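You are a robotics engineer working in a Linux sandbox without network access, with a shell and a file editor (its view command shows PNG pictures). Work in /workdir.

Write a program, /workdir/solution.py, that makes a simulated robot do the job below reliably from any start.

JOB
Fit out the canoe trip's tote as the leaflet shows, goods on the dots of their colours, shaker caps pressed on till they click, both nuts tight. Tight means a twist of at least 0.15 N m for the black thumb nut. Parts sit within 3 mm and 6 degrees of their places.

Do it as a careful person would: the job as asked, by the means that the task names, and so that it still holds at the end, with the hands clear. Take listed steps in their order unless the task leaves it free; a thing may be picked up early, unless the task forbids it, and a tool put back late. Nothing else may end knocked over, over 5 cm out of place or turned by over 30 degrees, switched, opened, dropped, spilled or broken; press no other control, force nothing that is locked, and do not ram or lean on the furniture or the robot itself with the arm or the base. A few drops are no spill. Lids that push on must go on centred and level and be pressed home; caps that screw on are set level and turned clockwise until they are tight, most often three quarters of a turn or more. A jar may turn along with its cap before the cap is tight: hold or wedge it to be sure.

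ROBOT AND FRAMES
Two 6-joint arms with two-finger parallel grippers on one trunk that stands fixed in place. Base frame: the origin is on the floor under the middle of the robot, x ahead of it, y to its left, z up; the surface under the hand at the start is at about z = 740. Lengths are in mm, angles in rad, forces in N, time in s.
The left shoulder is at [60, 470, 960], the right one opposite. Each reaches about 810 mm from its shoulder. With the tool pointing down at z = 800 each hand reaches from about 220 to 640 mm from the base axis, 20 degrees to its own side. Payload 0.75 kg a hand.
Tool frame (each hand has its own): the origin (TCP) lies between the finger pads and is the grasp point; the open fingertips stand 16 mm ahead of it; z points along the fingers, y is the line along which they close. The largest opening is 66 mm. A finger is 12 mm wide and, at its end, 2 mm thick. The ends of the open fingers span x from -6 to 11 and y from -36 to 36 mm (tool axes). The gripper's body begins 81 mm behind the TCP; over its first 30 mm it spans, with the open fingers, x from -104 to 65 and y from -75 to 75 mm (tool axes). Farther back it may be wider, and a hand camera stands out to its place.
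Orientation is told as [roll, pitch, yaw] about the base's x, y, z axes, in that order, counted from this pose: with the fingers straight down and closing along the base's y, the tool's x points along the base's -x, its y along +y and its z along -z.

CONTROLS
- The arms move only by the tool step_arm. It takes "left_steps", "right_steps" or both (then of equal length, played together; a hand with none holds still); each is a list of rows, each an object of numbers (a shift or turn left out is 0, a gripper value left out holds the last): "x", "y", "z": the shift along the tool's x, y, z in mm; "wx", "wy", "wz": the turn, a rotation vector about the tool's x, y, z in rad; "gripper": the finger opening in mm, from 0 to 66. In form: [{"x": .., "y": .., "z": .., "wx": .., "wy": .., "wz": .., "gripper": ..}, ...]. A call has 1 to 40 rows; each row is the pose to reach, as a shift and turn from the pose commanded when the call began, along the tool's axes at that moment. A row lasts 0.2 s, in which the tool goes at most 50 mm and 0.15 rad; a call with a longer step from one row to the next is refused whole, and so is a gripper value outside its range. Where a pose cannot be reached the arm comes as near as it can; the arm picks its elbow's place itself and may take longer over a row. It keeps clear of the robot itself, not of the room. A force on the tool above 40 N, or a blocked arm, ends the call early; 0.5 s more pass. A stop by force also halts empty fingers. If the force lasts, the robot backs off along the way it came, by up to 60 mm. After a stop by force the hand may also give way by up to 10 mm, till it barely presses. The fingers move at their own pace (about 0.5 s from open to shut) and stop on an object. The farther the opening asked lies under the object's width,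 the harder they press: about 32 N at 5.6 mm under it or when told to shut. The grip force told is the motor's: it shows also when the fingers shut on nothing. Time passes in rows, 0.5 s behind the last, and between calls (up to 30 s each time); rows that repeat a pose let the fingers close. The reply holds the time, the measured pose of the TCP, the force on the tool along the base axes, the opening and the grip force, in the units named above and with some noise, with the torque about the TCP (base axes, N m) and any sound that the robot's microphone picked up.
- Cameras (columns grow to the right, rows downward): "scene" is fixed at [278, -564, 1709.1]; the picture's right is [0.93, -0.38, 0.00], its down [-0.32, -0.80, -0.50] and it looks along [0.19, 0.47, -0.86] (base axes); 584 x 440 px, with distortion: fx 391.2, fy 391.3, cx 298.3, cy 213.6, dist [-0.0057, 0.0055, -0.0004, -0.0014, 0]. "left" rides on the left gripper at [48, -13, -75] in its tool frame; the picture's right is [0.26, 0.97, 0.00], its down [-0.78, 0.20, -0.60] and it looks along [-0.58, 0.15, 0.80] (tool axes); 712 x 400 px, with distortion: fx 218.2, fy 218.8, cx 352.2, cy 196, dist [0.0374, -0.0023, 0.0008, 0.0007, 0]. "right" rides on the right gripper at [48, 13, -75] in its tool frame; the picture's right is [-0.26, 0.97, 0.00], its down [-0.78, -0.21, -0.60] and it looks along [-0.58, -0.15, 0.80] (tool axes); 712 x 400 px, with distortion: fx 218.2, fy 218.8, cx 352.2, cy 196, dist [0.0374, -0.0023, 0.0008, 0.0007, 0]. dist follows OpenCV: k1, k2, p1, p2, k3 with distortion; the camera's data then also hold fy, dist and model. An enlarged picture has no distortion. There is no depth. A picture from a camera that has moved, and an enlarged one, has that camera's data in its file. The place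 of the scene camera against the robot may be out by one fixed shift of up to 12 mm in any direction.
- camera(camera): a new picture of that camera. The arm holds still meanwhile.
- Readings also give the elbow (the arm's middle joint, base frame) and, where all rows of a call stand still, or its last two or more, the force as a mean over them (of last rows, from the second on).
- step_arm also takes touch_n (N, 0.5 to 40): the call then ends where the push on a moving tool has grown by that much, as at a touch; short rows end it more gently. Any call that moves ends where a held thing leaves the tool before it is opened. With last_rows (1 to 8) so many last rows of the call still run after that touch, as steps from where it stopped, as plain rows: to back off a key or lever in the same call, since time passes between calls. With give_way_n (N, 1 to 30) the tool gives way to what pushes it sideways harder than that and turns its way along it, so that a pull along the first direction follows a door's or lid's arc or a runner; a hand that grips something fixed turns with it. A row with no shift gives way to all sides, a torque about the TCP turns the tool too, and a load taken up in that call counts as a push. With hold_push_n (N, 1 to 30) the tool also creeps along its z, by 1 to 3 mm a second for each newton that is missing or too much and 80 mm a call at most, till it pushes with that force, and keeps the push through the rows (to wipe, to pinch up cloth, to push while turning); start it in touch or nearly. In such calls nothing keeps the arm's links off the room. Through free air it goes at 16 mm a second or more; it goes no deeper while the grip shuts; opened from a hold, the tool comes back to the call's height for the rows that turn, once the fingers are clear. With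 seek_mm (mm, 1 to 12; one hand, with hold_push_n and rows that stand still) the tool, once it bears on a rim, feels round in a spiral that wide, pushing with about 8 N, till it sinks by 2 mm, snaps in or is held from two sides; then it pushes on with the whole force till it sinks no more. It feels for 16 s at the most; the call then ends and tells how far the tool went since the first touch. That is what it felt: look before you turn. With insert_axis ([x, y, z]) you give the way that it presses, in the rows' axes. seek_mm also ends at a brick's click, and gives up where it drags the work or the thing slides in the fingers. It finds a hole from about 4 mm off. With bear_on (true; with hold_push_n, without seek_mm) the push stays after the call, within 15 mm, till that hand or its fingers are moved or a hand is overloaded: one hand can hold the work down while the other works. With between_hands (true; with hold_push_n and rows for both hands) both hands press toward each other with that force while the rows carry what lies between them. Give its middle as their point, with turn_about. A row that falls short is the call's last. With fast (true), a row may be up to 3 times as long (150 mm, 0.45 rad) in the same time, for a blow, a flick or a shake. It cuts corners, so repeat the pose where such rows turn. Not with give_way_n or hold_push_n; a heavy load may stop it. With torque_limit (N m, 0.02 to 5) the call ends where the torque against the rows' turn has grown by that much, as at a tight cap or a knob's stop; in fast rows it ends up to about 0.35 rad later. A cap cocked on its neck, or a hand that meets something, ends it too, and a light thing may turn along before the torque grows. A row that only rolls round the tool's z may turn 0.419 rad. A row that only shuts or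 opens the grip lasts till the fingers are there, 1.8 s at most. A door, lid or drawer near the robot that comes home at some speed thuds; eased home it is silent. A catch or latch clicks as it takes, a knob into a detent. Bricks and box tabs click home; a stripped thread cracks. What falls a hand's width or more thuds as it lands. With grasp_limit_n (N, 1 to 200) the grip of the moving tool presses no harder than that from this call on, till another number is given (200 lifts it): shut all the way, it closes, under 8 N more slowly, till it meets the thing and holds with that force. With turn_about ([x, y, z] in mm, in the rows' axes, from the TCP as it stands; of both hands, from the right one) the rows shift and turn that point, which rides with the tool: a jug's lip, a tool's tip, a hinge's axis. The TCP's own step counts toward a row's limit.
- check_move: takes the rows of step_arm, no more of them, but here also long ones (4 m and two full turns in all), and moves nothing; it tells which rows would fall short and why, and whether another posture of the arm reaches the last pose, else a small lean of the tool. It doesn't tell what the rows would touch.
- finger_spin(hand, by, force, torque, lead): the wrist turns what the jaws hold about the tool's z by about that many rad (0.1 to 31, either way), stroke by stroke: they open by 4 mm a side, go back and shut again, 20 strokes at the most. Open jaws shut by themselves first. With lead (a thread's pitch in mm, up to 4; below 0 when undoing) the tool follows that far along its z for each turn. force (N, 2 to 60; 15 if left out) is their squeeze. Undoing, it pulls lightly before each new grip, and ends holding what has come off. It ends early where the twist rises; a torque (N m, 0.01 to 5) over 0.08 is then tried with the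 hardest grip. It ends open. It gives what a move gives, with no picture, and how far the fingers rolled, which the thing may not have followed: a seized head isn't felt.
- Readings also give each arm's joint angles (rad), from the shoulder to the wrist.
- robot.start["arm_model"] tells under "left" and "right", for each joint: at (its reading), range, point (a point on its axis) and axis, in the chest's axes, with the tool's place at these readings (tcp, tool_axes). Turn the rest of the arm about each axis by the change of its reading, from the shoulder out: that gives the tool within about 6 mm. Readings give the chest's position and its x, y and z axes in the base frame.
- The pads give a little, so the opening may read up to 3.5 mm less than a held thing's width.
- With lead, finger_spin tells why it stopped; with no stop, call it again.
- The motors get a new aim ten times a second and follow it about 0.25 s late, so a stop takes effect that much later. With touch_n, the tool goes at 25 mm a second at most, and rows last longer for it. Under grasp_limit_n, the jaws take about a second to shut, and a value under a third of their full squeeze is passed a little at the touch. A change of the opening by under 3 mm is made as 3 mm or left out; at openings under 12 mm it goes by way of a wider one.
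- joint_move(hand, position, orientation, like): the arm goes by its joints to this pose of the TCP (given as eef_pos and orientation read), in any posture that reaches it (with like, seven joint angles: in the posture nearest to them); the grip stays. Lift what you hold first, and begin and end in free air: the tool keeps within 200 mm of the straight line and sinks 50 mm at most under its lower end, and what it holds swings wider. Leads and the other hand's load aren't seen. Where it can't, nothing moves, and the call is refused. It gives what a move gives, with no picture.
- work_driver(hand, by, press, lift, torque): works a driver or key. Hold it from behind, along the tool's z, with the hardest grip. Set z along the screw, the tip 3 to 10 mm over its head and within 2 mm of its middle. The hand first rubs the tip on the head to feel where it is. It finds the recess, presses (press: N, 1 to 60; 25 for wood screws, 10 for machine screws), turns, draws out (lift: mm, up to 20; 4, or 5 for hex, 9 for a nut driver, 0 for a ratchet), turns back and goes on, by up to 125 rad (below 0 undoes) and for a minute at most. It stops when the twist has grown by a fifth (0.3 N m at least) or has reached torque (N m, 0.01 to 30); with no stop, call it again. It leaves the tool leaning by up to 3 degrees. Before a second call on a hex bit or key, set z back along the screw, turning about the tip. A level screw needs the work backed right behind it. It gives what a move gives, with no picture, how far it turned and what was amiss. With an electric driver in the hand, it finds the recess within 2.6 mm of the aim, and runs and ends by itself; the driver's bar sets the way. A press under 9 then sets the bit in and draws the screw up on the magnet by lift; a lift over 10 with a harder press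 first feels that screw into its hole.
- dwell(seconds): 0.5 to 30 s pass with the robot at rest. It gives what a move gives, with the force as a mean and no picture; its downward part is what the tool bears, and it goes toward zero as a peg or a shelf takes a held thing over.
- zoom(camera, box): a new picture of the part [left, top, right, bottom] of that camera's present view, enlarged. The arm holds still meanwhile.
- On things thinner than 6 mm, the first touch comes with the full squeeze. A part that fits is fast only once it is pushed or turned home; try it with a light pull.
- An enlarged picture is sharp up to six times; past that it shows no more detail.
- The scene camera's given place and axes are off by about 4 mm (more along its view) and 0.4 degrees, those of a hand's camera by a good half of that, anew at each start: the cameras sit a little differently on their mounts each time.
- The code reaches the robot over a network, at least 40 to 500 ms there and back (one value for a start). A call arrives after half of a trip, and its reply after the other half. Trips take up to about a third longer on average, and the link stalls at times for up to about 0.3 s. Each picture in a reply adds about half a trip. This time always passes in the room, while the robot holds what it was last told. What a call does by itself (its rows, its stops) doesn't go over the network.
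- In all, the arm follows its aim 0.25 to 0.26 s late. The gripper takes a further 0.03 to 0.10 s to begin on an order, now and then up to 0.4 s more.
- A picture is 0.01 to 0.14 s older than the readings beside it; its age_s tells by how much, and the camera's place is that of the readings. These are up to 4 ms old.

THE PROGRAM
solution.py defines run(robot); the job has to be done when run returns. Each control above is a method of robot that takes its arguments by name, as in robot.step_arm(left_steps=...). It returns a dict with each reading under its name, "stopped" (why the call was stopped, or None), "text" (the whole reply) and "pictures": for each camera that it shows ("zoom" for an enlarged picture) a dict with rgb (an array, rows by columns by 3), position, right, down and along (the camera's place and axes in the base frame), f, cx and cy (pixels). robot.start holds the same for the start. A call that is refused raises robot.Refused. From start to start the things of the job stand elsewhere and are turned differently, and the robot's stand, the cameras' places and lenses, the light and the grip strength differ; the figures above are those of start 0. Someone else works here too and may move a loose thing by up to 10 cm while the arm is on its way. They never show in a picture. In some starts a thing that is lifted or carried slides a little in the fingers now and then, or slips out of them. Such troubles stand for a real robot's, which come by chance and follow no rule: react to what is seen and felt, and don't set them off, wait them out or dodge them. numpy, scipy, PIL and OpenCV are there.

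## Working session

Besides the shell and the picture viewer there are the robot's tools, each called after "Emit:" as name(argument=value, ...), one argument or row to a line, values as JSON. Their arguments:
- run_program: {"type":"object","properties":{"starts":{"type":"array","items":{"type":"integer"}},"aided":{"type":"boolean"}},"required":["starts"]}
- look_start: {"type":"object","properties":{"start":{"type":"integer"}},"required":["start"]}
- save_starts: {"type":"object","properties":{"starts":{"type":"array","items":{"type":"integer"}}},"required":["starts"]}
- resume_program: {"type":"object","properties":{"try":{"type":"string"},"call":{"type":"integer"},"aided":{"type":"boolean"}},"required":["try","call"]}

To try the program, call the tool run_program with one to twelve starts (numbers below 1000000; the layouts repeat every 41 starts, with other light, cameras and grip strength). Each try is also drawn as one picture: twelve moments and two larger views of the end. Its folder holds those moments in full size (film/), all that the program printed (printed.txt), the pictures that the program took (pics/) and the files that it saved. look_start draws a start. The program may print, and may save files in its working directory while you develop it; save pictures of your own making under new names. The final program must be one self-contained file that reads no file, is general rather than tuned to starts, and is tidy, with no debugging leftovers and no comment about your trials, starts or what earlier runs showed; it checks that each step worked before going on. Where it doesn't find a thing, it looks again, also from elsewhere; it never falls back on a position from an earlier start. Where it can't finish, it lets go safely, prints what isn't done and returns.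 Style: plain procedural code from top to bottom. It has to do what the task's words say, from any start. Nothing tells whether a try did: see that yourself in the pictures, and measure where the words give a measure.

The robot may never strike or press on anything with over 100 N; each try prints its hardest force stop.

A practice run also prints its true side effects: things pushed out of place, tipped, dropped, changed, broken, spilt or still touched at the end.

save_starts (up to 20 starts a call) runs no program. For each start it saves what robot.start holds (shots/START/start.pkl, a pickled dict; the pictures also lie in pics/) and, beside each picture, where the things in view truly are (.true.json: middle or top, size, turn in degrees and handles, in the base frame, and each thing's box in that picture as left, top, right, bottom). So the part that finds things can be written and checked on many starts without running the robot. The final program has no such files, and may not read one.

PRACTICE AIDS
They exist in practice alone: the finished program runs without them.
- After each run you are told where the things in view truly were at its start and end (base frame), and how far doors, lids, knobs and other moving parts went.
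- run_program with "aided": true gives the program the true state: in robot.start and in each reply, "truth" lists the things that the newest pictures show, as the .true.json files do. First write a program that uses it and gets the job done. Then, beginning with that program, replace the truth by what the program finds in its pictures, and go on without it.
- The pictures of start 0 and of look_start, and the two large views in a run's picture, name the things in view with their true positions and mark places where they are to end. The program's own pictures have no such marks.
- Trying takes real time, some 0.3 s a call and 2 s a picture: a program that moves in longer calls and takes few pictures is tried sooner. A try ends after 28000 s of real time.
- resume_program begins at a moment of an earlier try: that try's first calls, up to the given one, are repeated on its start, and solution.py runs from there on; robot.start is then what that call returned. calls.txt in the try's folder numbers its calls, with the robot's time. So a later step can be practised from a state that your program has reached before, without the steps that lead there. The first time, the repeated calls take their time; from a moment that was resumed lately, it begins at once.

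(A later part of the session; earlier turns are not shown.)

```bash
cd /workdir/dev; cat src/07_survey.py src/08_plan.py
```

```text
# ---------------------------------------------------------------- finding the loose things

SURVEY = (((250, 430), (280, 460), 0.0), ((330, 330), (470, 600), 0.9), ((330, 440), (470, 450), 0.0),
          ((410, 400), (690, 430), 0.0), ((370, 470), (480, 240), -1.1), ((390, 200), (700, 130), -0.1),
          ((340, 170), (500, 130), 0.0), ((330, 130), (390, -20), -0.9), ((260, 240), (390, 220), 0.0), ((270, 140), (290, 130), 0.0))


def survey_views(attempt):
    """Pictures of the whole table from both hands; each attempt looks from other places."""
    views = []
    for hand in HANDS:
        s = SIDE[hand]
        for (ex, ey), (x, y), yaw in SURVEY:
            eye = np.array([ex, s * ey, 1160.0]) + 60 * min(attempt, 1) * heading(s * (2.1 * attempt - 0.5))
            T = lookout(hand, (x, s * y, TABLE), eye, s * yaw)
            q = joints_for(hand, T)
            if q is not None:
                sweep(hand, [q], 40.0)
                views.append(snap(hand, apply(T, [(x, y, 350) for x in (-70, 150) for y in (-300, 300)])))
            else: dbg('survey pose out of reach', hand, ex, ey)  #DBG
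        park(hand)
    return views


CELL = 2.0
CORNER = (170.0, -760.0)
CELLS = (350, 760)
ROUND = ("flask", "shaker", "capped shaker", "tin", "cap", "nut")
YAWS = {"table": (2, 0.25), "leaflet": (20, 1), "tote": (60, 1.5), "rack": (15, 1), "bar": (90, 1.5),
        **{kind: (0, 1) for kind in ROUND}}
COLOURS = {
    "oil flask": (0.17, 0.02, -0.80), "syrup flask": (0.11, -0.39, -0.92), "soap flask": (-0.63, -0.31, -0.02),
    "match tin": (-0.34, -0.34, -0.35), "salt shaker": (0.04, 0.01, -0.02), "pepper shaker": (-0.96, -0.99, -1.0),
    "cinnamon shaker": (-0.28, -0.71, -1.02), "chili shaker": (-0.15, -0.94, -1.02),
    "cap": (-0.70, -0.20, -0.52), "nut": (-0.75, -0.78, -0.75),
}
PATTERNS = {
    "table": {0: SHAPES["table"]["edges"]},
    "leaflet": {0: edge((0, -212, 0), (0, 212, 0)), 84: edge((48.5, -202, 0), (48.5, 202, 0))},
    "tote": {52: np.vstack([edge((-x, -y, 0), (x, -y, 0), (x, y, 0), (-x, y, 0), (-x, -y, 0)) for x, y in ((139.5, 73.5), (129.5, 63.5))])},
    "long divider": {60: np.vstack([edge((-134, y, 0), (134, y, 0)) for y in (-2.5, 2.5)])},
    "short divider": {60: np.vstack([edge((-68, y, 0), (68, y, 0)) for y in (-2.5, 2.5)])},
    "bar": {14: np.vstack([edge((-134, y, 0), (134, y, 0)) for y in (-11, 11)]
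                          + [ring(x, 0, 0, r) for x in (-STUD_X, STUD_X) for r in (13, 13, 4, 4)])},
    "nut": {14: np.vstack([ring(0, 0, 0, 13.5), ring(0, 0, 0, 3.5)])},
    "cap": {14: ring(0, 0, 0, 23.2)},
    "shaker": {74: ring(0, 0, 0, 23.9), 84: ring(0, 0, 0, 18)},
    "flask": {88: ring(0, 0, 0, 24.3), 114: ring(0, 0, 0, 13.7)},
    "capped shaker": {89: ring(0, 0, 0, 23.2)},
    "tin": {95: ring(0, 0, 0, 22.6)},
}


def edge_map(views, z):
    """Where the views agree on an edge in the plane z over the table, as twice its angle in a complex number."""
    total, count = 0, 0.7
    for view in views:
        image, seen = plan_view(view, TABLE + z, CORNER, CELLS, CELL)
        slope = (cv2.Sobel(image, -1, 1, 0) + 1j * cv2.Sobel(image, -1, 0, 1)) / 8
        doubled = (slope ** 2).sum(2)
        seen = cv2.erode(seen.astype(np.uint8), np.ones((3, 3)))
        total, count = total + seen * doubled / (np.abs(doubled) + 3.0 ** 2), count + seen
    return (total / count).astype(np.complex64)


def pattern_of(thing):
    if thing["kind"] != "rack":
        return PATTERNS[thing["kind"]]
    seats = [(inverse(thing["pose"]) @ rider["pose"], PATTERNS[rider["kind"]][60]) for rider in riders_of(thing)]
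    return {68: np.vstack([rows + (*seat[:2, 3], 0, 0, 0, 0) for seat, rows in seats])}


def matches(maps, views, pattern, yaws, count):
    """The best few level poses for a thing, by how well its pattern of edges lies on the maps."""
    best, turn = -1.0, 0.0
    for yaw in yaws:
        score = 0.0
        for z, rows in pattern.items():
            if z not in maps:
                maps[z] = edge_map(views, z)
            points, along = rows[:, :3] @ rot_z(yaw).T / CELL, rows[:, 3:] @ rot_z(yaw).T
            half = np.abs(points[:, :2]).max(0).astype(int) + 2
            doubled = -(along[:, 0] + 1j * along[:, 1]) ** 2 / len(rows) / len(pattern)
            for part in (np.real, np.imag):
                kernel = np.zeros(2 * half[::-1] + 1, np.float32)
                np.add.at(kernel, tuple((np.rint(points[:, :2]).astype(int) + half).T[::-1]), part(doubled))
                score = score + cv2.filter2D(part(maps[z]).copy(), -1, kernel, borderType=cv2.BORDER_CONSTANT)
        best, turn = np.maximum(best, score), np.where(score > best, yaw, turn)
    peaks = np.argwhere(best == cv2.dilate(best, np.ones((15, 15))))
    peaks = peaks[np.argsort(-best[tuple(peaks.T)])[:count]]
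    return [(best[j, i], flat(CORNER[0] + CELL * i, CORNER[1] + CELL * j, turn[j, i])) for j, i in peaks]


def colour_of(thing, views):
    """The colour of a round thing, as the logarithm of its ratio to the table's around it."""
    heights, radius = {"nut": ((14.4,), 9), "cap": ((14,), 15), "flask": ((25, 45, 93), 24)}.get(thing["kind"], ((15, 30, 42), 23.9))
    turns = np.arange(24) * math.pi / 12
    points = apply(thing["pose"], [(*((20 if z == 93 else radius) * heading(a))[:2], z) for z in heights for a in turns])
    around = apply(thing["pose"], [r * heading(a) for r in (45, 70, 95) for a in turns])
    solids, ratios = solids_of(all_but(THINGS, thing) + [thing], -0.5), []
    for view in views:
        colours = []
        for places in (points, around):
            pixels = project(view, places)
            keep = in_frame(view, pixels) & ~hidden(places, view["pose"][:3, 3], solids) & ~covered(view, places)
            colours.append(2 * np.log(sampled(toned(view), pixels[keep][None])[0] + 8) if keep.sum() > 5 else None)
        if colours[0] is not None and colours[1] is not None:
            ratios.extend(colours[0] - np.median(colours[1], axis=0))
    return np.median(ratios, axis=0) if ratios else np.full(3, 9.0)


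def colour_miss(name, colour):
    miss = colour - COLOURS.get(name, colour)
    return np.linalg.norm(miss - 0.65 * miss.mean())


def has_room(thing, T):
    """Whether the thing at T would rest on the table or on something known, and be clear of all else."""
    for table in named("table"):
        x, y, _ = apply(inverse(table["pose"]) @ T, (0, 0, 0))
        if x < (300 if thing["kind"] == "leaflet" else 5) or abs(y) > 645:
            return False
    solids = solids_of(all_but(THINGS, thing, *named("table"), *riders_of(thing)))
    return (gap(apply(T, 0.8 * skin_of(thing) + UP), solids) > 0
            and (T[2, 3] < TABLE + 1 or gap(apply(T, [-2 * UP]), solids) < 0))


def refine(thing, views):
    """Fit a thing that stands on the table to the pictures that show most of it; returns how well it fits."""
    group = [thing] + riders_of(thing)
    views = sorted(views, key=lambda view: -sum(len(outline(view, part, THINGS)[0]) for part in group))[:3]
    turn = 0.0 if thing["kind"] in ROUND else 0.7
    return overall(fit(views, group, [loose(thing, (2, 2, 0.3), (0, 0, turn))], reach=8))


def search(kind, views, maps, least, floor):
    """Look for the missing things of one kind at that height over the table; those that are found become known."""
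    wanted, found = [thing for thing in MISSING if thing["kind"] == kind], []
    most, step = YAWS[kind]
    yaws = yaw_of(wanted[0]["pose"]) + np.radians(np.arange(-most, most + step / 2, step))
    pattern = {z + floor: rows for z, rows in pattern_of(wanted[0]).items()}
    for score, T in matches(maps, views, pattern, yaws, len(wanted) + 24):
        T = shifted(T, floor * UP)
        if score > least and len(found) < len(wanted) + 2 and (kind == "table" or has_room(wanted[0], T)):
            misses = [0.0] * len(wanted)
            if kind in ROUND and not floor:
                colour = colour_of({"kind": kind, "pose": T}, views)
                misses = [colour_miss(thing["name"], colour) for thing in wanted]
            found.append((T, [score - 0.6 * max(0.0, miss - 0.15) for miss in misses]))
    scores = np.array([row for _, row in found]).reshape(-1, len(wanted))
    dbg('    search', kind, floor, scores.max(1, initial=0))  #DBG
    for row, column in zip(*linear_sum_assignment(scores, maximize=True)):
        if scores[row, column] > least:
            thing = wanted[column]
            put(thing, found[row][0])
            thing["on"] = named("tote")[0] if floor else None
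            THINGS.append(thing)
            MISSING[:] = all_but(MISSING, thing)
            refine(thing, views)


def new_thing(name, kind=None):
    return {"kind": kind or name, "name": name, "pose": flat(0, 0)}


def named(name):
    return [thing for thing in THINGS if thing["name"] == name]


def survey(views):
    """Find the missing things on the table or in the tote, with more pictures from elsewhere while some don't show."""
    for attempt in range(3):
        views, maps = views + (survey_views(attempt) if attempt else []), {}
        for least in (0.52, 0.36):
            for kind in YAWS:
                floors = [0.0]
                if kind in ROUND and named("tote") and riders_of(named("tote")[0]):
                    floors += {round(P[2, 3] - TABLE) for P in perches()} if kind in ("cap", "nut") else [FLOOR]
                for floor in floors:
                    if any(thing["kind"] == kind for thing in MISSING):
                        search(kind, views, maps, least, floor)
        if not MISSING:
            return
    raise Trouble("not to be found: " + ", ".join(thing["name"] for thing in MISSING))


def find_all():
    """Find everything that the job needs, and what stands around it."""
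    rack = new_thing("rack")
    for y in RACK_ROWS:
        THINGS.append(dict(new_thing("short divider" if y else "long divider"), on=rack, pose=flat(0, y, z=TABLE + 8)))
    MISSING.extend([new_thing("table"), new_thing("leaflet"), rack, new_thing("bar")])
    MISSING.extend(new_thing(name, kind) for name, (kind, *_) in GOODS.items())
    MISSING.extend(new_thing(name) for name in ["cap"] * 4 + ["nut"] * 2)
    survey(survey_views(0))


def loose_things():
    return [thing for thing in THINGS if thing["kind"] in ROUND + ("bar",) and not thing.get("on")]


def find_again():
    """Find anew all that stands loose on the table, or has left the fingers."""
    views = survey_views(0)
    MISSING.extend(loose_things())
    THINGS[:] = all_but(THINGS, *MISSING)
    for thing in named("tote") + named("rack"):
        if (thing["kind"] == "tote" or riders_of(thing)) and refine(thing, views) < 0.4:
            MISSING.append(thing)
            forget(thing)
    survey(views)


# ---------------------------------------------------------------- choosing grips

# For each kind: the places along it and the heights at which the fingers may pinch it, its width there, its top,
# and how high over its seat in the tote it is clear of all around.
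HOLDS = {
    "long divider": ((-46, -33, -20, 20, 33, 46), (42,), 5.0, 60.0, 58.0),
    "short divider": ((-44, -36, -28, -21, 21, 28, 36, 44), (42, 49), 5.0, 60.0, 75.0),
    "bar": ((-80, -50, -25, 0, 25, 50, 80), (9.5,), 24.0, 16.0, 41.0),
    "flask": ((0,), (66, 76), 48.6, 114.0, 72.0),
    "tin": ((0,), (66, 76), 46.6, 95.0, 72.0),
    "shaker": ((0,), (60, 67), 47.8, 84.0, 72.0),
    "capped shaker": ((0,), (60, 67, 80), 47.8, 89.0, 72.0),
    "cap": ((0,), (10,), 47.6, 14.0, 35.0),
    "nut": ((0,), (11,), 27.3, 14.4, 30.0),
}
LEANS = np.radians([0, 6, 12, 18, 24, 30, 36, 42, 48, 51, 54, 57, 60, 63, 66])


def grip_at(x, z, lean, aside=1.5, cant=0.0):
    """The tool's pose in a thing's frame when the ends of the fingers pinch the point (x, 0, z)."""
    return pose((x, 0, z), rot_x(cant) @ pointing_down(0.0, lean)) @ pose((-aside, 0, -10))


def grips_of(kind):
    """The ways to hold a kind of thing, with their costs, the best first; the bar may be held canted where it is hemmed in."""
    places, heights, *_ = HOLDS[kind]
    grips = []
    for lean in np.unique(np.concatenate([LEANS, -LEANS])):
        for x in places:
            for z in heights:
                for cant in (0.0, -0.2, 0.2) if kind == "bar" and abs(lean) < 0.5 else (0.0,):
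                    low = max(z, 2.0 + 6.5 * math.cos(lean) + 7 * abs(math.sin(lean))) + 12 * abs(cant)
                    grips.append(((lean / 0.6) ** 2 + (x / 90) ** 2 + (z - heights[0]) / 100 + 10 * abs(cant),
                                  grip_at(x, low, lean, 0.0 if kind == "nut" else 1.5, cant)))
    return sorted(grips, key=lambda grip: grip[0])


def site(thing, P, base, among=None):
    """A place on the table or on a base where a thing is taken or left; the fingers go straight up and down by rise."""
    _, heights, width, top, high = HOLDS[thing["kind"]]
    snug = base is not None and base["kind"] != "rack"
    others = all_but(among or THINGS, thing)
    return {"thing": thing, "pose": P, "base": base, "stances": {}, "level": [],
            "opening": min(OPEN, width + (7 if snug else 20 if thing["kind"] in ROUND else 12)),
            "rise": high if snug else max(30.0, top - heights[0] + 22),
            "solids": solids_of(others), "finger solids": solids_of(all_but(others, *named("table")))}


def source_of(thing):
    return site(thing, thing["pose"], thing.get("on"))


def seat_site(thing, base, seat, among=None):
    """The place where a thing is to end; it has to get there in a hand that isn't canted, a nut in an upright one."""
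    return dict(site(thing, base["pose"] @ seat, base, among), level=[0, 1] if thing["kind"] == "nut" else [1])


def room_at(place, hand, q):
    parts = arm_parts(hand, q, place["opening"])
    room = min(room_for(parts[2:3], place["solids"]), off_base(hand, q) - 4)
    return room if room < 0 else min(room, room_for(parts[:2], place["finger solids"]) + 2.5)


def stances(place, hand, grip):
    """The turns of the thing about its upright at which this hand can work at the place with this grip, and their costs."""
    key = hand, grip.tobytes()
    if key not in place["stances"]:
        found = place["stances"][key] = []
        turns = np.arange(0, 360, 10 if place["thing"]["kind"] in ROUND else 180)
        for turn in np.radians(() if (np.abs(grip[2, place["level"]]) > 0.01).any() else turns):
            P = place["pose"] @ pose(axes=rot_z(turn))
            T = P @ grip
            if np.linalg.norm(apply(T, (0, 0, -WRIST_TO_TCP)) - SHOULDER[hand]) > 620:
                continue
            q, top = joints_for(hand, T, 0.08), joints_for(hand, shifted(T, place["rise"] * UP), 0.02)
            room = -1 if q is None or top is None or np.abs(q - top).max() > 0.9 else room_at(place, hand, q)
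            if room > 4.5:
                cost = (0.08 * max(0.0, 11 - room) + 0.02 * q[5] ** 2 + 0.03 * q[3] ** 2
                        + 2 * max(0.0, 0.62 - top[2]) + 10 * max(0.0, q[1] - 1.13))
                found.append({"cost": cost, "pose": P, "q": q})
    return place["stances"][key]


def best_carry(source, target, limit=9.0, hands=HANDS):
    """The best hand, grip and stances for carrying a thing from one place to another; None if there is none."""
    best = None
    for cost, grip in grips_of(source["thing"]["kind"]):
        for hand in hands:
            if cost < limit and stances(source, hand, grip):
                for b in stances(target, hand, grip):
                    for a in stances(source, hand, grip):
                        total = cost + a["cost"] + b["cost"] + 0.03 * (a["q"][5] - b["q"][5]) ** 2
                        if total < limit:
                            limit, best = total, {"cost": total, "hand": hand, "grip": grip, "from": a, "to": b, "onto": target}
    return best


def can_take(thing, *without):
    """Whether a hand can lift the thing from where it is, if need be with some others gone."""
    place = site(thing, thing["pose"], thing.get("on"), all_but(THINGS, *without))
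    return best_carry(place, place) is not None


def free_spots(thing):
    """Poses on the table where the thing would stand well clear of all others."""
    table, skin_points = named("table")[0]["pose"], skin_of(thing)
    yaws, room = ((0.0,), 24) if thing["kind"] in ROUND else (np.radians(range(0, 180, 30)), 16)
    solids = solids_of(all_but(THINGS, thing, *named("table")))
    spots = [table @ flat(x, y, yaw, 0.0) for x in range(45, 420, 25) for y in range(-575, 576, 25) for yaw in yaws]
    return [flat(*P[:2, 3], yaw_of(P)) for P in spots
            if on_table(apply(P, skin_points), 15, 430) and gap(apply(P, skin_points), solids) > room]


def perches():
    """Flat tops in the tote, on which a cap or a nut may wait for the other hand."""
    tops = {"capped shaker": (0,), "tin": (0,), "bar": (-50, 0, 50)}
    return [pose(apply(rider["pose"], (x, 0, HOLDS[rider["kind"]][3])))
            for rider in riders_of(named("tote")[0]) for x in tops.get(rider["kind"], ())]


def on_table(points, near, far):
    """Whether the points lie over the table, between these distances from its front edge."""
    x, y, _ = apply(inverse(named("table")[0]["pose"]), points).T
    return x.min() > near and x.max() < far and np.abs(y).max() < 625


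def nearest_hand(thing):
    return min(HANDS, key=lambda hand: np.linalg.norm(thing["pose"][:3, 3] - SHOULDER[hand]))


def beyond(hand, P):
    """How far a place lies outside the ring in which the hand works upright."""
    distance = np.linalg.norm((P[:3, 3] - SHOULDER[hand])[:2])
    return max(0.0, distance - 555, 330 - distance)


def relay(source, spots, target, hand, limit):
    """The best carry to one of the first spots from which the hand goes on to the target, or lifts the thing if there is none."""
    best, tried = None, []
    for P in spots:
        if len(tried) < 12 and all(np.linalg.norm(P[:3, 3] - other[:3, 3]) > 45 for other in tried):
            tried.append(P)
            spot = site(source["thing"], P, named("tote")[0] if P[2, 3] > TABLE + WALL else None)
            onward = best_carry(spot, target or spot, limit, [hand])
            there = onward and best_carry(source, spot, (limit - onward["cost"]) / 0.6)
            if there:
                limit, best = 0.6 * there["cost"] + onward["cost"], there
    return best


def next_carry(thing, target):
    """The next carry toward a place: right to it, or to a spot on the table from which the hands manage better."""
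    source = source_of(thing)
    direct, first, second = best_carry(source, target), best_carry(source, source), best_carry(target, target)
    if thing["kind"] not in ROUND or not first or not second or direct and direct["cost"] < 0.6 * first["cost"] + second["cost"] + 1:
        return direct
    slack = beyond(first["hand"], source["pose"])
    spots = free_spots(thing) + (perches() if thing["kind"] in ("cap", "nut") else [])
    spots.sort(key=lambda P: 2 * beyond(second["hand"], P) + max(0.0, beyond(first["hand"], P) - slack)
               + 0.1 * np.linalg.norm(P[:3, 3] - source["pose"][:3, 3]))
    shared = sorted(spots, key=lambda P: sum(beyond(hand, P) ** 2 for hand in HANDS))
    return (relay(source, spots, target, second["hand"], direct["cost"] - 0.8 if direct else 9.0) or direct
            or relay(source, shared, None, second["hand"], 9.0))
```

```bash
cd /workdir/dev; cat src/09_handle.py
```

```text
# ---------------------------------------------------------------- looking, taking and leaving

SLIDES = ([pose(axes=rot_y(turn)) for turn in np.radians(range(-28, 29, 4))]
          + [pose((x, 0, z), rot_y(turn)) for x in (-5, 0, 5) for z in (-4, 0, 4, 8) for turn in (-0.1, 0, 0.1) if x or z])


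def corners_of(thing):
    return apply(thing["pose"], np.vstack(SHAPES[thing["kind"]]["corners"]))


def around(P, half, height):
    return apply(P, [(a * half, b * half, z) for a in (-1, 1) for b in (-1, 1) for z in (0, height)])


def level(thing):
    put(thing, flat(*thing["pose"][:2, 3], yaw_of(thing["pose"])))


def fit_standing(views, thing, doubt=2.5):
    """Fit a thing that stands on the table, with all that is on it; raises Trouble if it isn't there."""
    level(thing)
    group = [thing] + riders_of(thing)
    entry = loose(thing, (doubt, doubt, 0.3 if thing["kind"] == "bar" else 0.8), (0.15, 0.15, 0.0 if thing["kind"] in ROUND else 0.3 * doubt))
    shares = fit(views, group, [entry])
    dbg('    fit', thing['name'], overall(shares), sum(n for _, n in shares), 'moved', six(inverse(entry['first']) @ thing['pose']))  #DBG
    if overall(shares) < 0.42:
        put(thing, entry["first"])
        raise Trouble(f"the {thing['name']} isn't where it was")


def fit_rider(views, thing):
    """Fit a thing by itself on the base on which it stands; returns the share of its edges that were found."""
    entry = loose(thing, (2, 2, 0.3), (0.2, 0.2, 0))
    share = overall(fit(views, [thing], [entry]))
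    dbg('    rider', thing['name'], share, thing['pose'][:3, 3] - entry['first'][:3, 3])  #DBG
    if share < 0.4:
        thing["pose"] = entry["first"]
    return share


def fit_held(views, hand, base=None):
    """Fit the thing in the hand, which may have slid in the fingers, and the one that it is going to.

    Returns the share of the held thing's edges that were found.
    """
    held, T = ARMS[hand]["held"], tool(hand)
    pinch, group = T @ pose((0, 0, 10)), [] if base is None else [base] + riders_of(base)
    first = held["pose"]

    def in_fingers():
        return loose(held, (1.5, 0.3, 1.5), (0.3, 1.5, 0.3), pinch)

    def fit_all():
        free = [in_fingers()] + [loose(view, 1.5, 0.3, T) for view in views if view["hand"] != hand]
        if base is not None:
            level(base)
            free.append(loose(base, (2, 2, 0.8), (0.15, 0.15, 0.6), pose((*T[:2, 3], TABLE))))
        shares = fit(views, [held] + group, free)
        dbg('    held', held['name'], np.array(shares[0]), overall(shares[1:]), 'slid', six(inverse(pinch) @ held['pose'] @ inverse(first) @ pinch), 'base', six(inverse(free[-1]['about']) @ free[-1]['item']['pose'] @ inverse(free[-1]['first']) @ free[-1]['about']))  #DBG
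        if base is not None and overall(shares[1:]) < 0.4:
            put(base, free[-1]["first"])
            raise Trouble(f"the {base['name']} isn't where it was")
        return overall(shares[:1])

    def best_of(poses):
        tries = []
        for held["pose"] in poses:
            tries.append((overall(fit(views, [held], [in_fingers()])), held["pose"]))
        return max(tries, key=lambda entry: entry[0])

    share = fit_all()
    if share < 0.6 or len(views) > 1 and share < 0.75:
        tries = [(share + 0.1, held["pose"])]
        room = HOLDS[held["kind"]][3] - apply(inverse(first), pinch[:3, 3])[2]
        sunk = best_of([first @ pose(-depth * UP) for depth in np.arange(0, max(room, 0) + 5, 3.0)])[1]
        for start in (first, sunk):
            tries.append(best_of([pinch @ slide @ inverse(pinch) @ start for slide in SLIDES]))
        held["pose"] = max(tries, key=lambda entry: entry[0])[1]
        share = fit_all()
    held["in hand"] = inverse(T) @ held["pose"]
    return share


def check_held(views, hand, base):
    if fit_held(views, hand, base) < 0.4:
        raise Trouble(f"the {ARMS[hand]['held']['name']} doesn't show in the fingers")


def watch(hand, points, toward, distance=280.0):
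    """Move a free hand to where its camera sees as many of the points as it can, looking roughly along toward."""
    rng, middle, stands = np.random.default_rng(4), points.mean(0), []
    solids, blinds = obstacles(hand), solids_of(THINGS + other_arm(hand), -0.6)
    for _ in range(500):
        yaw, pitch = rng.uniform(-math.pi, math.pi), rng.uniform(0.5, 1.3)
        sight = math.cos(pitch) * heading(yaw) - math.sin(pitch) * UP
        eye = middle - sight * distance * rng.uniform(0.8, 1.5)
        T = lookout(hand, middle, eye, yaw + rng.normal() * 0.6)
        q = joints_for(hand, T, 0.1)
        if q is not None and T[2, 3] > TABLE + 190 and T[2, 2] < -0.45:
            view = wide_view(hand, T)
            seen = in_frame(view, project(view, points), 20) & ~hidden(points, eye, blinds) & ~hidden(points, eye, solids_of(fingers(T, OPEN), 2.0))
            stands.append((3 * seen.mean() + abs(sight @ toward) - np.linalg.norm(eye - middle) / distance, q))
    open_wide(hand)
    stands = [q for _, q in sorted(stands, key=lambda stand: -stand[0]) if room_for(moving_parts(hand, q), solids) >= FAR]
    for q in stands[:6]:
        legs = route(hand, ARMS[hand]["aim"], q)
        if legs:
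            return follow(hand, legs)
    raise Trouble(f"the {hand} hand finds no place to look from")


def open_wide(hand):
    if ARMS[hand]["width"] < OPEN - 3:
        set_fingers(hand, OPEN)


def grasp(thing, hand, grip, opening, rise, width):
    """Look at the thing from right above, and grip it where it is that wide."""
    arm = ARMS[hand]
    travel(hand, posture(hand, shifted(thing["pose"] @ grip, rise * UP)))
    open_wide(hand)
    views = [snap(hand, corners_of(thing), 15)]
    fit_standing(views, thing.get("on") or thing)
    if thing.get("on") and fit_rider(views, thing) < 0.25 and thing["kind"] in ROUND:
        thing["on"] = None
        raise Trouble(f"the {thing['name']} isn't where it was")
    if opening < OPEN - 3:
        set_fingers(hand, opening)
    T = thing["pose"] @ grip
    glide(hand, shifted(T, 12 * UP))
    settle(hand, T, [(0, 0, 10)], 0.6 if thing["kind"] == "nut" else 1.0)
    close_on(hand, width)
    dbg('  gripped', thing['name'], arm['width'], six(inverse(T) @ tool(hand)))  #DBG
    if abs(arm["width"] + 1.2 - width) > 3.0:
        set_fingers(hand, opening)
        glide(hand, shifted(T, rise * UP))
        raise Trouble(f"the {thing['name']} isn't in the fingers")
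    seat = inverse(tool(hand)) @ thing["pose"]
    thing["in hand"] = shifted(seat, (0, -(seat @ grip @ (0, 0, 10, 1))[1], 0))
    arm["held"] = thing


def take(thing, plan):
    """Grip the thing as planned, and lift it."""
    hand, place = plan["hand"], source_of(thing)
    thing["pose"] = plan["from"]["pose"]
    grasp(thing, hand, plan["grip"], place["opening"], place["rise"], HOLDS[thing["kind"]][2])
    thing.update(home=(thing["pose"], thing.get("on")), on=None)
    lift(hand, place["rise"])


def lift(hand, rise):
    """Take the fingers straight up; at the end of the arm's reach the hand leans for it."""
    path = [raised(hand, ARMS[hand]["q"], height) for height in np.linspace(0, rise, 2 + int(rise / 10))[1:]]
    path = [q for q in path if q is not None]
    if path and not sweep(hand, path, 15.0):
        raise Trouble(f"the {hand} hand was stopped on its way up")


def let_go(hand, opening, rise):
    """Open the fingers and lift them straight off the thing."""
    ARMS[hand]["held"] = None
    set_fingers(hand, min(OPEN, opening))
    lift(hand, rise)


def over(hand, P, height):
    """The tool pose that holds the thing in the hand that high over the pose P."""
    return shifted(P @ inverse(ARMS[hand]["held"]["in hand"]), height * UP)


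def hover(hand, P, height, marks, within):
    """Bring the held thing that high over P, with its marks right to within that much sideways."""
    settle(hand, over(hand, P, height), apply(ARMS[hand]["held"]["in hand"], marks), within)


def lower(hand, P, height, pace=6.0):
    """Push the held thing down to that height over P; returns how far over P it got."""
    if not glide(hand, over(hand, P, height), pace, pressing=True):
        raise Trouble(f"the {hand} hand was stopped on its way down")
    dbg('    lower', height, six(inverse(P) @ ARMS[hand]['held']['pose']), ARMS[hand]['force'])  #DBG
    return ARMS[hand]["held"]["pose"][2, 3] - P[2, 3]


def off_by(thing, P, marks=((0, 0, 0),)):
    """How far the thing's marks lie from their places, sideways and in height."""
    miss = apply(thing["pose"], marks) - apply(P, marks)
    return np.linalg.norm(miss[:, :2], axis=1).max(), np.abs(miss[:, 2]).max()


def stand(hand, P, within):
    """Stand the held thing down at P; it is lifted and set down again while it lands too far off."""
    for attempt in range(5):
        hover(hand, P, 3, [(0, 0, 0)], 0.7 * within)
        height = lower(hand, P, -2.5, 4.0)
        if height > 4.0:
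            raise Trouble(f"the {ARMS[hand]['held']['name']} doesn't go down")
        if off_by(ARMS[hand]["held"], P)[0] < within * (1 + 0.15 * attempt):
            return


def enter(hand, P, mouth, ends):
    """Feed the held thing into guides that begin at the height mouth; returns whether it went in."""
    for _ in range(5):
        hover(hand, P, mouth + 3, ends, 0.6)
        if lower(hand, P, mouth - 7, 2.0) < mouth - 4.5:
            return True
    return False


def leave(hand, P, base):
    """Let go of the held thing, which stands at about P."""
    thing = ARMS[hand]["held"]
    thing.update(on=base, pose=pose((*thing["pose"][:2, 3], P[2, 3]), P[:3, :3]))
    place = source_of(thing)
    let_go(hand, place["opening"], place["rise"])


def set_down(hand, P, base):
    """Stand the held thing at P, on the table or on a base."""
    thing = ARMS[hand]["held"]
    travel(hand, posture(hand, over(hand, P, site(thing, P, base)["rise"])))
    fit_held([snap(hand, corners_of(thing), 15)], hand)
    if "divider" in thing["kind"]:
        enter(hand, P, 14, [(-50, 0, 0), (50, 0, 0)])
    else:
        hover(hand, P, 6, [(0, 0, 0)], 1.5)
    lower(hand, P, -3, 3.0)
    leave(hand, P, base)


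def put_back(hand):
    """Stand the held thing where it was taken, or else on the nearest free spot that the hand reaches."""
    thing = ARMS[hand]["held"]
    fit_held([snap(hand, corners_of(thing), 15)], hand)
    spots = sorted(free_spots(thing), key=lambda P: np.linalg.norm(P[:3, 3] - thing["pose"][:3, 3]))
    for P, base in [thing["home"]] + [(P, None) for P in spots]:
        found = stances(site(thing, P, base), hand, inverse(thing["in hand"]))
        if found:
            return set_down(hand, min(found, key=lambda stance: stance["cost"])["pose"], base)
    set_down(hand, *thing["home"])


def free_hands():
    """Put back what a hand still holds, and take both hands up and away."""
    for hand in HANDS:
        arm = ARMS[hand]
        held = arm["held"]
        if held is not None and "home" in held:
            if arm["width"] > 2:
                put_back(hand)
            elif "divider" in held["kind"]:
                held["pose"], held["on"] = held["home"]
        arm["held"] = None
        if arm["width"] < OPEN - 3:
            set_fingers(hand, min(OPEN, arm["width"] + 10))
        higher = raised(hand, arm["q"], 60.0)
        if higher is not None and tool(hand)[2, 3] < TABLE + 230:
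            sweep(hand, [higher], 15.0)
        open_wide(hand)
    for hand in HANDS:
        park(hand)
```

```bash
cd /workdir/dev; cat src/10_arrange.py
```

```text
# ---------------------------------------------------------------- bringing the tote within reach

LOW = ("bar", "cap", "nut")


def off_tote(points, W):
    """How far the points stay from the tote at W, seen from above."""
    x, y, _ = np.abs(apply(inverse(W), points)).T
    return np.minimum(np.hypot(np.maximum(x - 139.5, 0), np.maximum(y - 73.5, 0)),
                      np.hypot(np.maximum(x - 153.5, 0), np.maximum(y - 13, 0))).min()


def in_the_way(thing, P, stops, spare=0.0):
    """Whether the thing at P would be touched by the tote on its way, or lie too near it for the hand in the end."""
    points = apply(P, skin_of(thing))
    return (any(off_tote(points, W) < 14 + spare for W in stops[1:])
            or thing["kind"] in LOW and off_tote([P[:3, 3]], stops[-1]) < 66 + spare)


def stops_to(W):
    return [between(named("tote")[0]["pose"], W, t) for t in np.linspace(0, 1, 8)]


def blockers_of(stops):
    return [thing for thing in loose_things() if in_the_way(thing, thing["pose"], stops)]


def drag_grip(stops):
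    """The hand and the grip on a long wall with which the tote can be slid through the stops; None if there are none."""
    tote = named("tote")[0]
    solids = solids_of(all_but(THINGS, tote, *blockers_of(stops)))
    choices = [(lean, x, y, turn) for lean in np.radians(range(-30, 31, 10)) for x in (-95, -45, -20, 20, 45, 95)
               for y in (-68.5, 68.5) for turn in (0.0, math.pi)]
    for lean, x, y, turn in sorted(choices, key=lambda choice: choice[0] ** 2 + (choice[1] / 250) ** 2):
        grip = flat(x, y, turn, 0.0) @ grip_at(0, 40, lean)
        if gap(apply(grip, skin_of({"kind": "left palm"})), solids_of([dict(tote, pose=np.eye(4))])) < 8:
            continue
        for hand in HANDS:
            tools = [shifted(stops[0] @ grip, 60 * UP)] + [W @ grip for W in stops] + [shifted(stops[-1] @ grip, 60 * UP)]
            path = [joints_for(hand, T, 0.08) for T in tools]
            if (all(q is not None for q in path) and np.abs(np.diff(path, axis=0)).max() < 0.8
                    and all(min(room_for(arm_parts(hand, q, 30.0)[:3], solids), off_base(hand, q)) > 8 for q in path)):
                return hand, grip
    return None


def work_cost(W, sources, limit):
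    """How awkward the hardest steps would be with the tote at W; more than limit if they can't be done."""
    among = [dict(named("tote")[0], pose=W)] + named("leaflet")
    far = np.sign(W[0, 1]) * PITCH / 2
    jobs = [("nut", flat(x, 0, 0, POST + 16)) for x in (-STUD_X, STUD_X)]
    jobs += [("short divider", flat(-np.sign(W[1, 0]) * PITCH, 0, math.pi / 2, FLOOR)), ("long divider", flat(0, 0, 0, FLOOR))]
    jobs += [("bar", flat(0, 0, 0, POST))] + [("flask", flat(x, far, 0, FLOOR)) for x in (-PITCH / 2, PITCH / 2)]
    total = 0.0
    for kind, seat in jobs:
        target = seat_site({"kind": kind}, among[0], seat, among)
        plan = best_carry(sources.get(kind, target), target, limit - total)
        if plan is None:
            return limit + 1
        total += plan["cost"]
    return total


def work_place():
    """The pose for the tote that makes the job easiest, counting the trouble of getting it there."""
    now, edge_x = named("tote")[0]["pose"], named("table")[0]["pose"][0, 3]
    square = math.copysign(math.pi / 2, yaw_of(now))
    fixed = np.vstack([apply(thing["pose"], skin_of(thing)) for thing in named("rack") + named("leaflet") + named("long divider")])
    sources = {name: source_of(named(name)[0]) for name in ("long divider", "short divider")}
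    places = [flat(edge_x + x, y, square + turn) for x in range(95, 270, 20) for y in range(-70, 111, 20)
              for turn in np.radians((0, -12, -24, 12))]
    choices = [(0.4 * len(blockers_of(stops_to(now))), now)]
    for W in places:
        studs = apply(W, [(-STUD_X, 0, 0), (STUD_X, 0, 0)])
        if (max(min(np.linalg.norm((stud - SHOULDER[hand])[:2]) for hand in HANDS) for stud in studs) < 550
                and on_table(apply(W, skin_of({"kind": "tote"})), 15, 430)):
            stops = stops_to(W)
            if all(off_tote(fixed, stop) > 10 for stop in stops[2:]):
                choices.append((0.5 + 0.4 * len(blockers_of(stops)) + np.linalg.norm(W[:3, 3] - now[:3, 3]) / 1000, W))
    limit, best = 9.0, None
    for bother, W in sorted(choices, key=lambda choice: choice[0] + np.linalg.norm(choice[1][:2, 3] - (390, 50)) / 100):
        cost = bother + work_cost(W, sources, limit - bother) if bother < limit else limit
        if cost < limit and (W is now or drag_grip(stops_to(W))):
            limit, best = cost, W
    if best is None:
        raise Trouble("there is no place for the tote where the hands reach all of it")
    dbg('work place', len(choices), limit, best[:2, 3], math.degrees(yaw_of(best)), best is now)  #DBG
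    return best


def aside_plan(thing, stops, neighbours):
    """The best carry of a thing to a free spot out of the tote's way and far from the neighbours."""
    source, among = source_of(thing), [dict(named("tote")[0], pose=stops[-1])]
    target = seat_site(thing, among[0], flat(0, 0, z=POST), among)
    spots = [P for P in free_spots(thing) if not in_the_way(thing, P, stops, 8.0)
             and all(np.linalg.norm(P[:3, 3] - other["pose"][:3, 3]) > 250 for other in neighbours)]
    spots.sort(key=lambda P: np.linalg.norm(P[:3, 3] - thing["pose"][:3, 3]) + 5 * min(beyond(hand, P) for hand in HANDS))
    best, limit = None, 6.0
    for number, P in enumerate(spots[:80]):
        spot = site(thing, P, None)
        plan = best_carry(source, spot, limit - 0.02 * number)
        onward = plan and (best_carry(spot, target, limit - plan["cost"]) if thing["kind"] == "bar" else {"cost": 0.0})
        if onward:
            best, limit = plan, plan["cost"] + onward["cost"] + 0.02 * number
    if best is None:
        raise Trouble(f"there is no room to put the {thing['name']} aside")
    return best


def move_aside(thing, stops, *neighbours):
    plan = aside_plan(thing, stops, neighbours)
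    dbg('aside', thing['name'], plan['hand'], plan['cost'], six(plan['grip']), six(plan['to']['pose']))  #DBG
    take(thing, plan)
    set_down(plan["hand"], plan["to"]["pose"], None)


def drag_tote(W):
    """Slide the tote over the table to W by one of its long walls."""
    tote = named("tote")[0]
    found = drag_grip(stops_to(W))
    if found is None:
        raise Trouble("no hand can slide the tote")
    hand, grip = found
    dbg('drag', hand, six(grip))  #DBG
    grasp(tote, hand, grip, 30.0, 60.0, 10.0)
    path = [posture(hand, over(hand, stop, 1.5)) for stop in stops_to(W)]
    went = sweep(hand, path, 8.0) and sweep(hand, path[-1:], 4.0) and sweep(hand, path[-1:], 4.0)
    level(tote)
    dbg('   dragged to', six(inverse(W) @ tote['pose']), ARMS[hand]['force'])  #DBG
    let_go(hand, 36.0, 60.0)
    if not went:
        raise Trouble("the tote doesn't slide")
    watch(hand, apply(tote["pose"], DOTS), 0 * UP)
    view = snap(hand, corners_of(tote))
    which, places = find_dots(view, tote["pose"][:3, 3], 50, yaw_of(tote["pose"]) + np.radians(range(-24, 25, 4)))
    if len(which) >= 4:
        tote["pose"] = laid_on(DOTS[which], places)
    fit_standing([view], tote)
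    dbg('   is at', six(inverse(W) @ tote['pose']))  #DBG


def arrange():
    """Bring the tote to where the hands reach all of it, and move aside what is in its way."""
    tote, W = named("tote")[0], work_place()
    for _ in range(10):
        goal = tote["pose"] if off_by(tote, W, [(-STUD_X, 0, 0), (STUD_X, 0, 0)])[0] < 10 else W
        blockers = blockers_of(stops_to(goal))
        hemmed = next((thing for thing in blockers if not can_take(thing)), None)
        if hemmed:
            goal = tote["pose"] @ pose((0, -math.copysign(20, apply(inverse(tote["pose"]), hemmed["pose"][:3, 3])[1]), 0))
            blockers = [thing for thing in blockers_of(stops_to(goal)) if off_tote(corners_of(thing), goal) < 6]
        if blockers:
            move_aside(blockers[0], stops_to(goal))
        elif goal is tote["pose"]:
            return
        else:
            drag_tote(goal)


# ---------------------------------------------------------------- bringing loose things within reach

def tip_grip(thing, hand):
    """The grip with the very fingertips that comes least short of a far thing's middle, and by how much."""
    place = source_of(thing)
    for short in range(10):
        for lean in np.radians(range(50, 70)):
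            grip = pose((-short, 0, HOLDS[thing["kind"]][1][-1]), pointing_down(0.0, lean)) @ pose((-3, 0, -16))
            q = joints_for(hand, thing["pose"] @ grip)
            if q is not None and room_at(place, hand, q) > 4.5:
                return grip, short
    raise Trouble(f"no hand can reach the {thing['name']}")


def draw_nearer(thing):
    """Pinch a thing at the end of the arm's reach, and draw it in just over the table."""
    hand, place = nearest_hand(thing), source_of(thing)
    out = math.atan2(*(thing["pose"][:3, 3] - SHOULDER[hand])[1::-1])
    thing["pose"] = flat(*thing["pose"][:2, 3], out)
    stands = [joints_for(hand, thing["pose"] @ grip_at(-back, HOLDS[thing["kind"]][3] + 25, 1.05)) for back in range(0, 60, 5)]
    if all(q is None for q in stands):
        raise Trouble(f"no hand can reach the {thing['name']}")
    travel(hand, next(q for q in stands if q is not None))
    fit_standing([snap(hand, corners_of(thing), 15)], thing, 4.0)
    grip, short = tip_grip(thing, hand)
    dbg('tip grip', short, six(grip), thing['pose'][:3, 3])  #DBG
    grasp(thing, hand, grip, OPEN, place["rise"], math.sqrt(HOLDS[thing["kind"]][2] ** 2 - 4 * short ** 2))
    P = thing["pose"]
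    thing["home"] = (P, None)
    for _ in range(9):
        nearer = shifted(P, -5 * heading(out))
        if (gap(apply(nearer, skin_of(thing)), place["finger solids"]) > 6
                and all(joints_for(hand, over(hand, nearer, height), -0.06) is not None for height in (-2, 6))):
            P = nearer
    lift(hand, 6)
    sweep(hand, [posture(hand, over(hand, P, 6))], 5.0)
    lower(hand, P, -2, 3.0)
    leave(hand, P, None)


def make_way(thing):
    """Where no hand can carry a thing: lay the bar elsewhere, move a neighbour aside, or draw the thing nearer."""
    stops = stops_to(named("tote")[0]["pose"])
    if can_take(thing):
        if thing["kind"] != "bar":
            raise Trouble(f"no hand can bring the {thing['name']} to its place")
        return move_aside(thing, stops)
    for other in all_but(loose_things(), thing):
        if np.linalg.norm(other["pose"][:3, 3] - thing["pose"][:3, 3]) < 250 and can_take(thing, other) and can_take(other):
            return move_aside(other, stops, thing)
    if thing["kind"] not in ROUND or thing.get("on"):
        raise Trouble(f"no hand can reach the {thing['name']}")
    draw_nearer(thing)


def fetch(thing, base, seat):
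    """Bring the thing into the hand that can take it to its seat on the base; returns that hand and the seat as turned for it."""
    for _ in range(7):
        target = seat_site(thing, base, seat)
        plan = next_carry(thing, target)
        if plan is None:
            make_way(thing)
            continue
        dbg('plan', thing['name'], plan['hand'], plan['cost'], 180 - math.degrees(tilt_of(plan['grip'])), plan['onto'] is not target, plan['to']['pose'][:3, 3])  #DBG
        turned = inverse(base["pose"]) @ plan["to"]["pose"]
        take(thing, plan)
        if plan["onto"] is target:
            return plan["hand"], turned
        set_down(plan["hand"], plan["to"]["pose"], plan["onto"]["base"])
    raise Trouble(f"the {thing['name']} doesn't get to its place")
```

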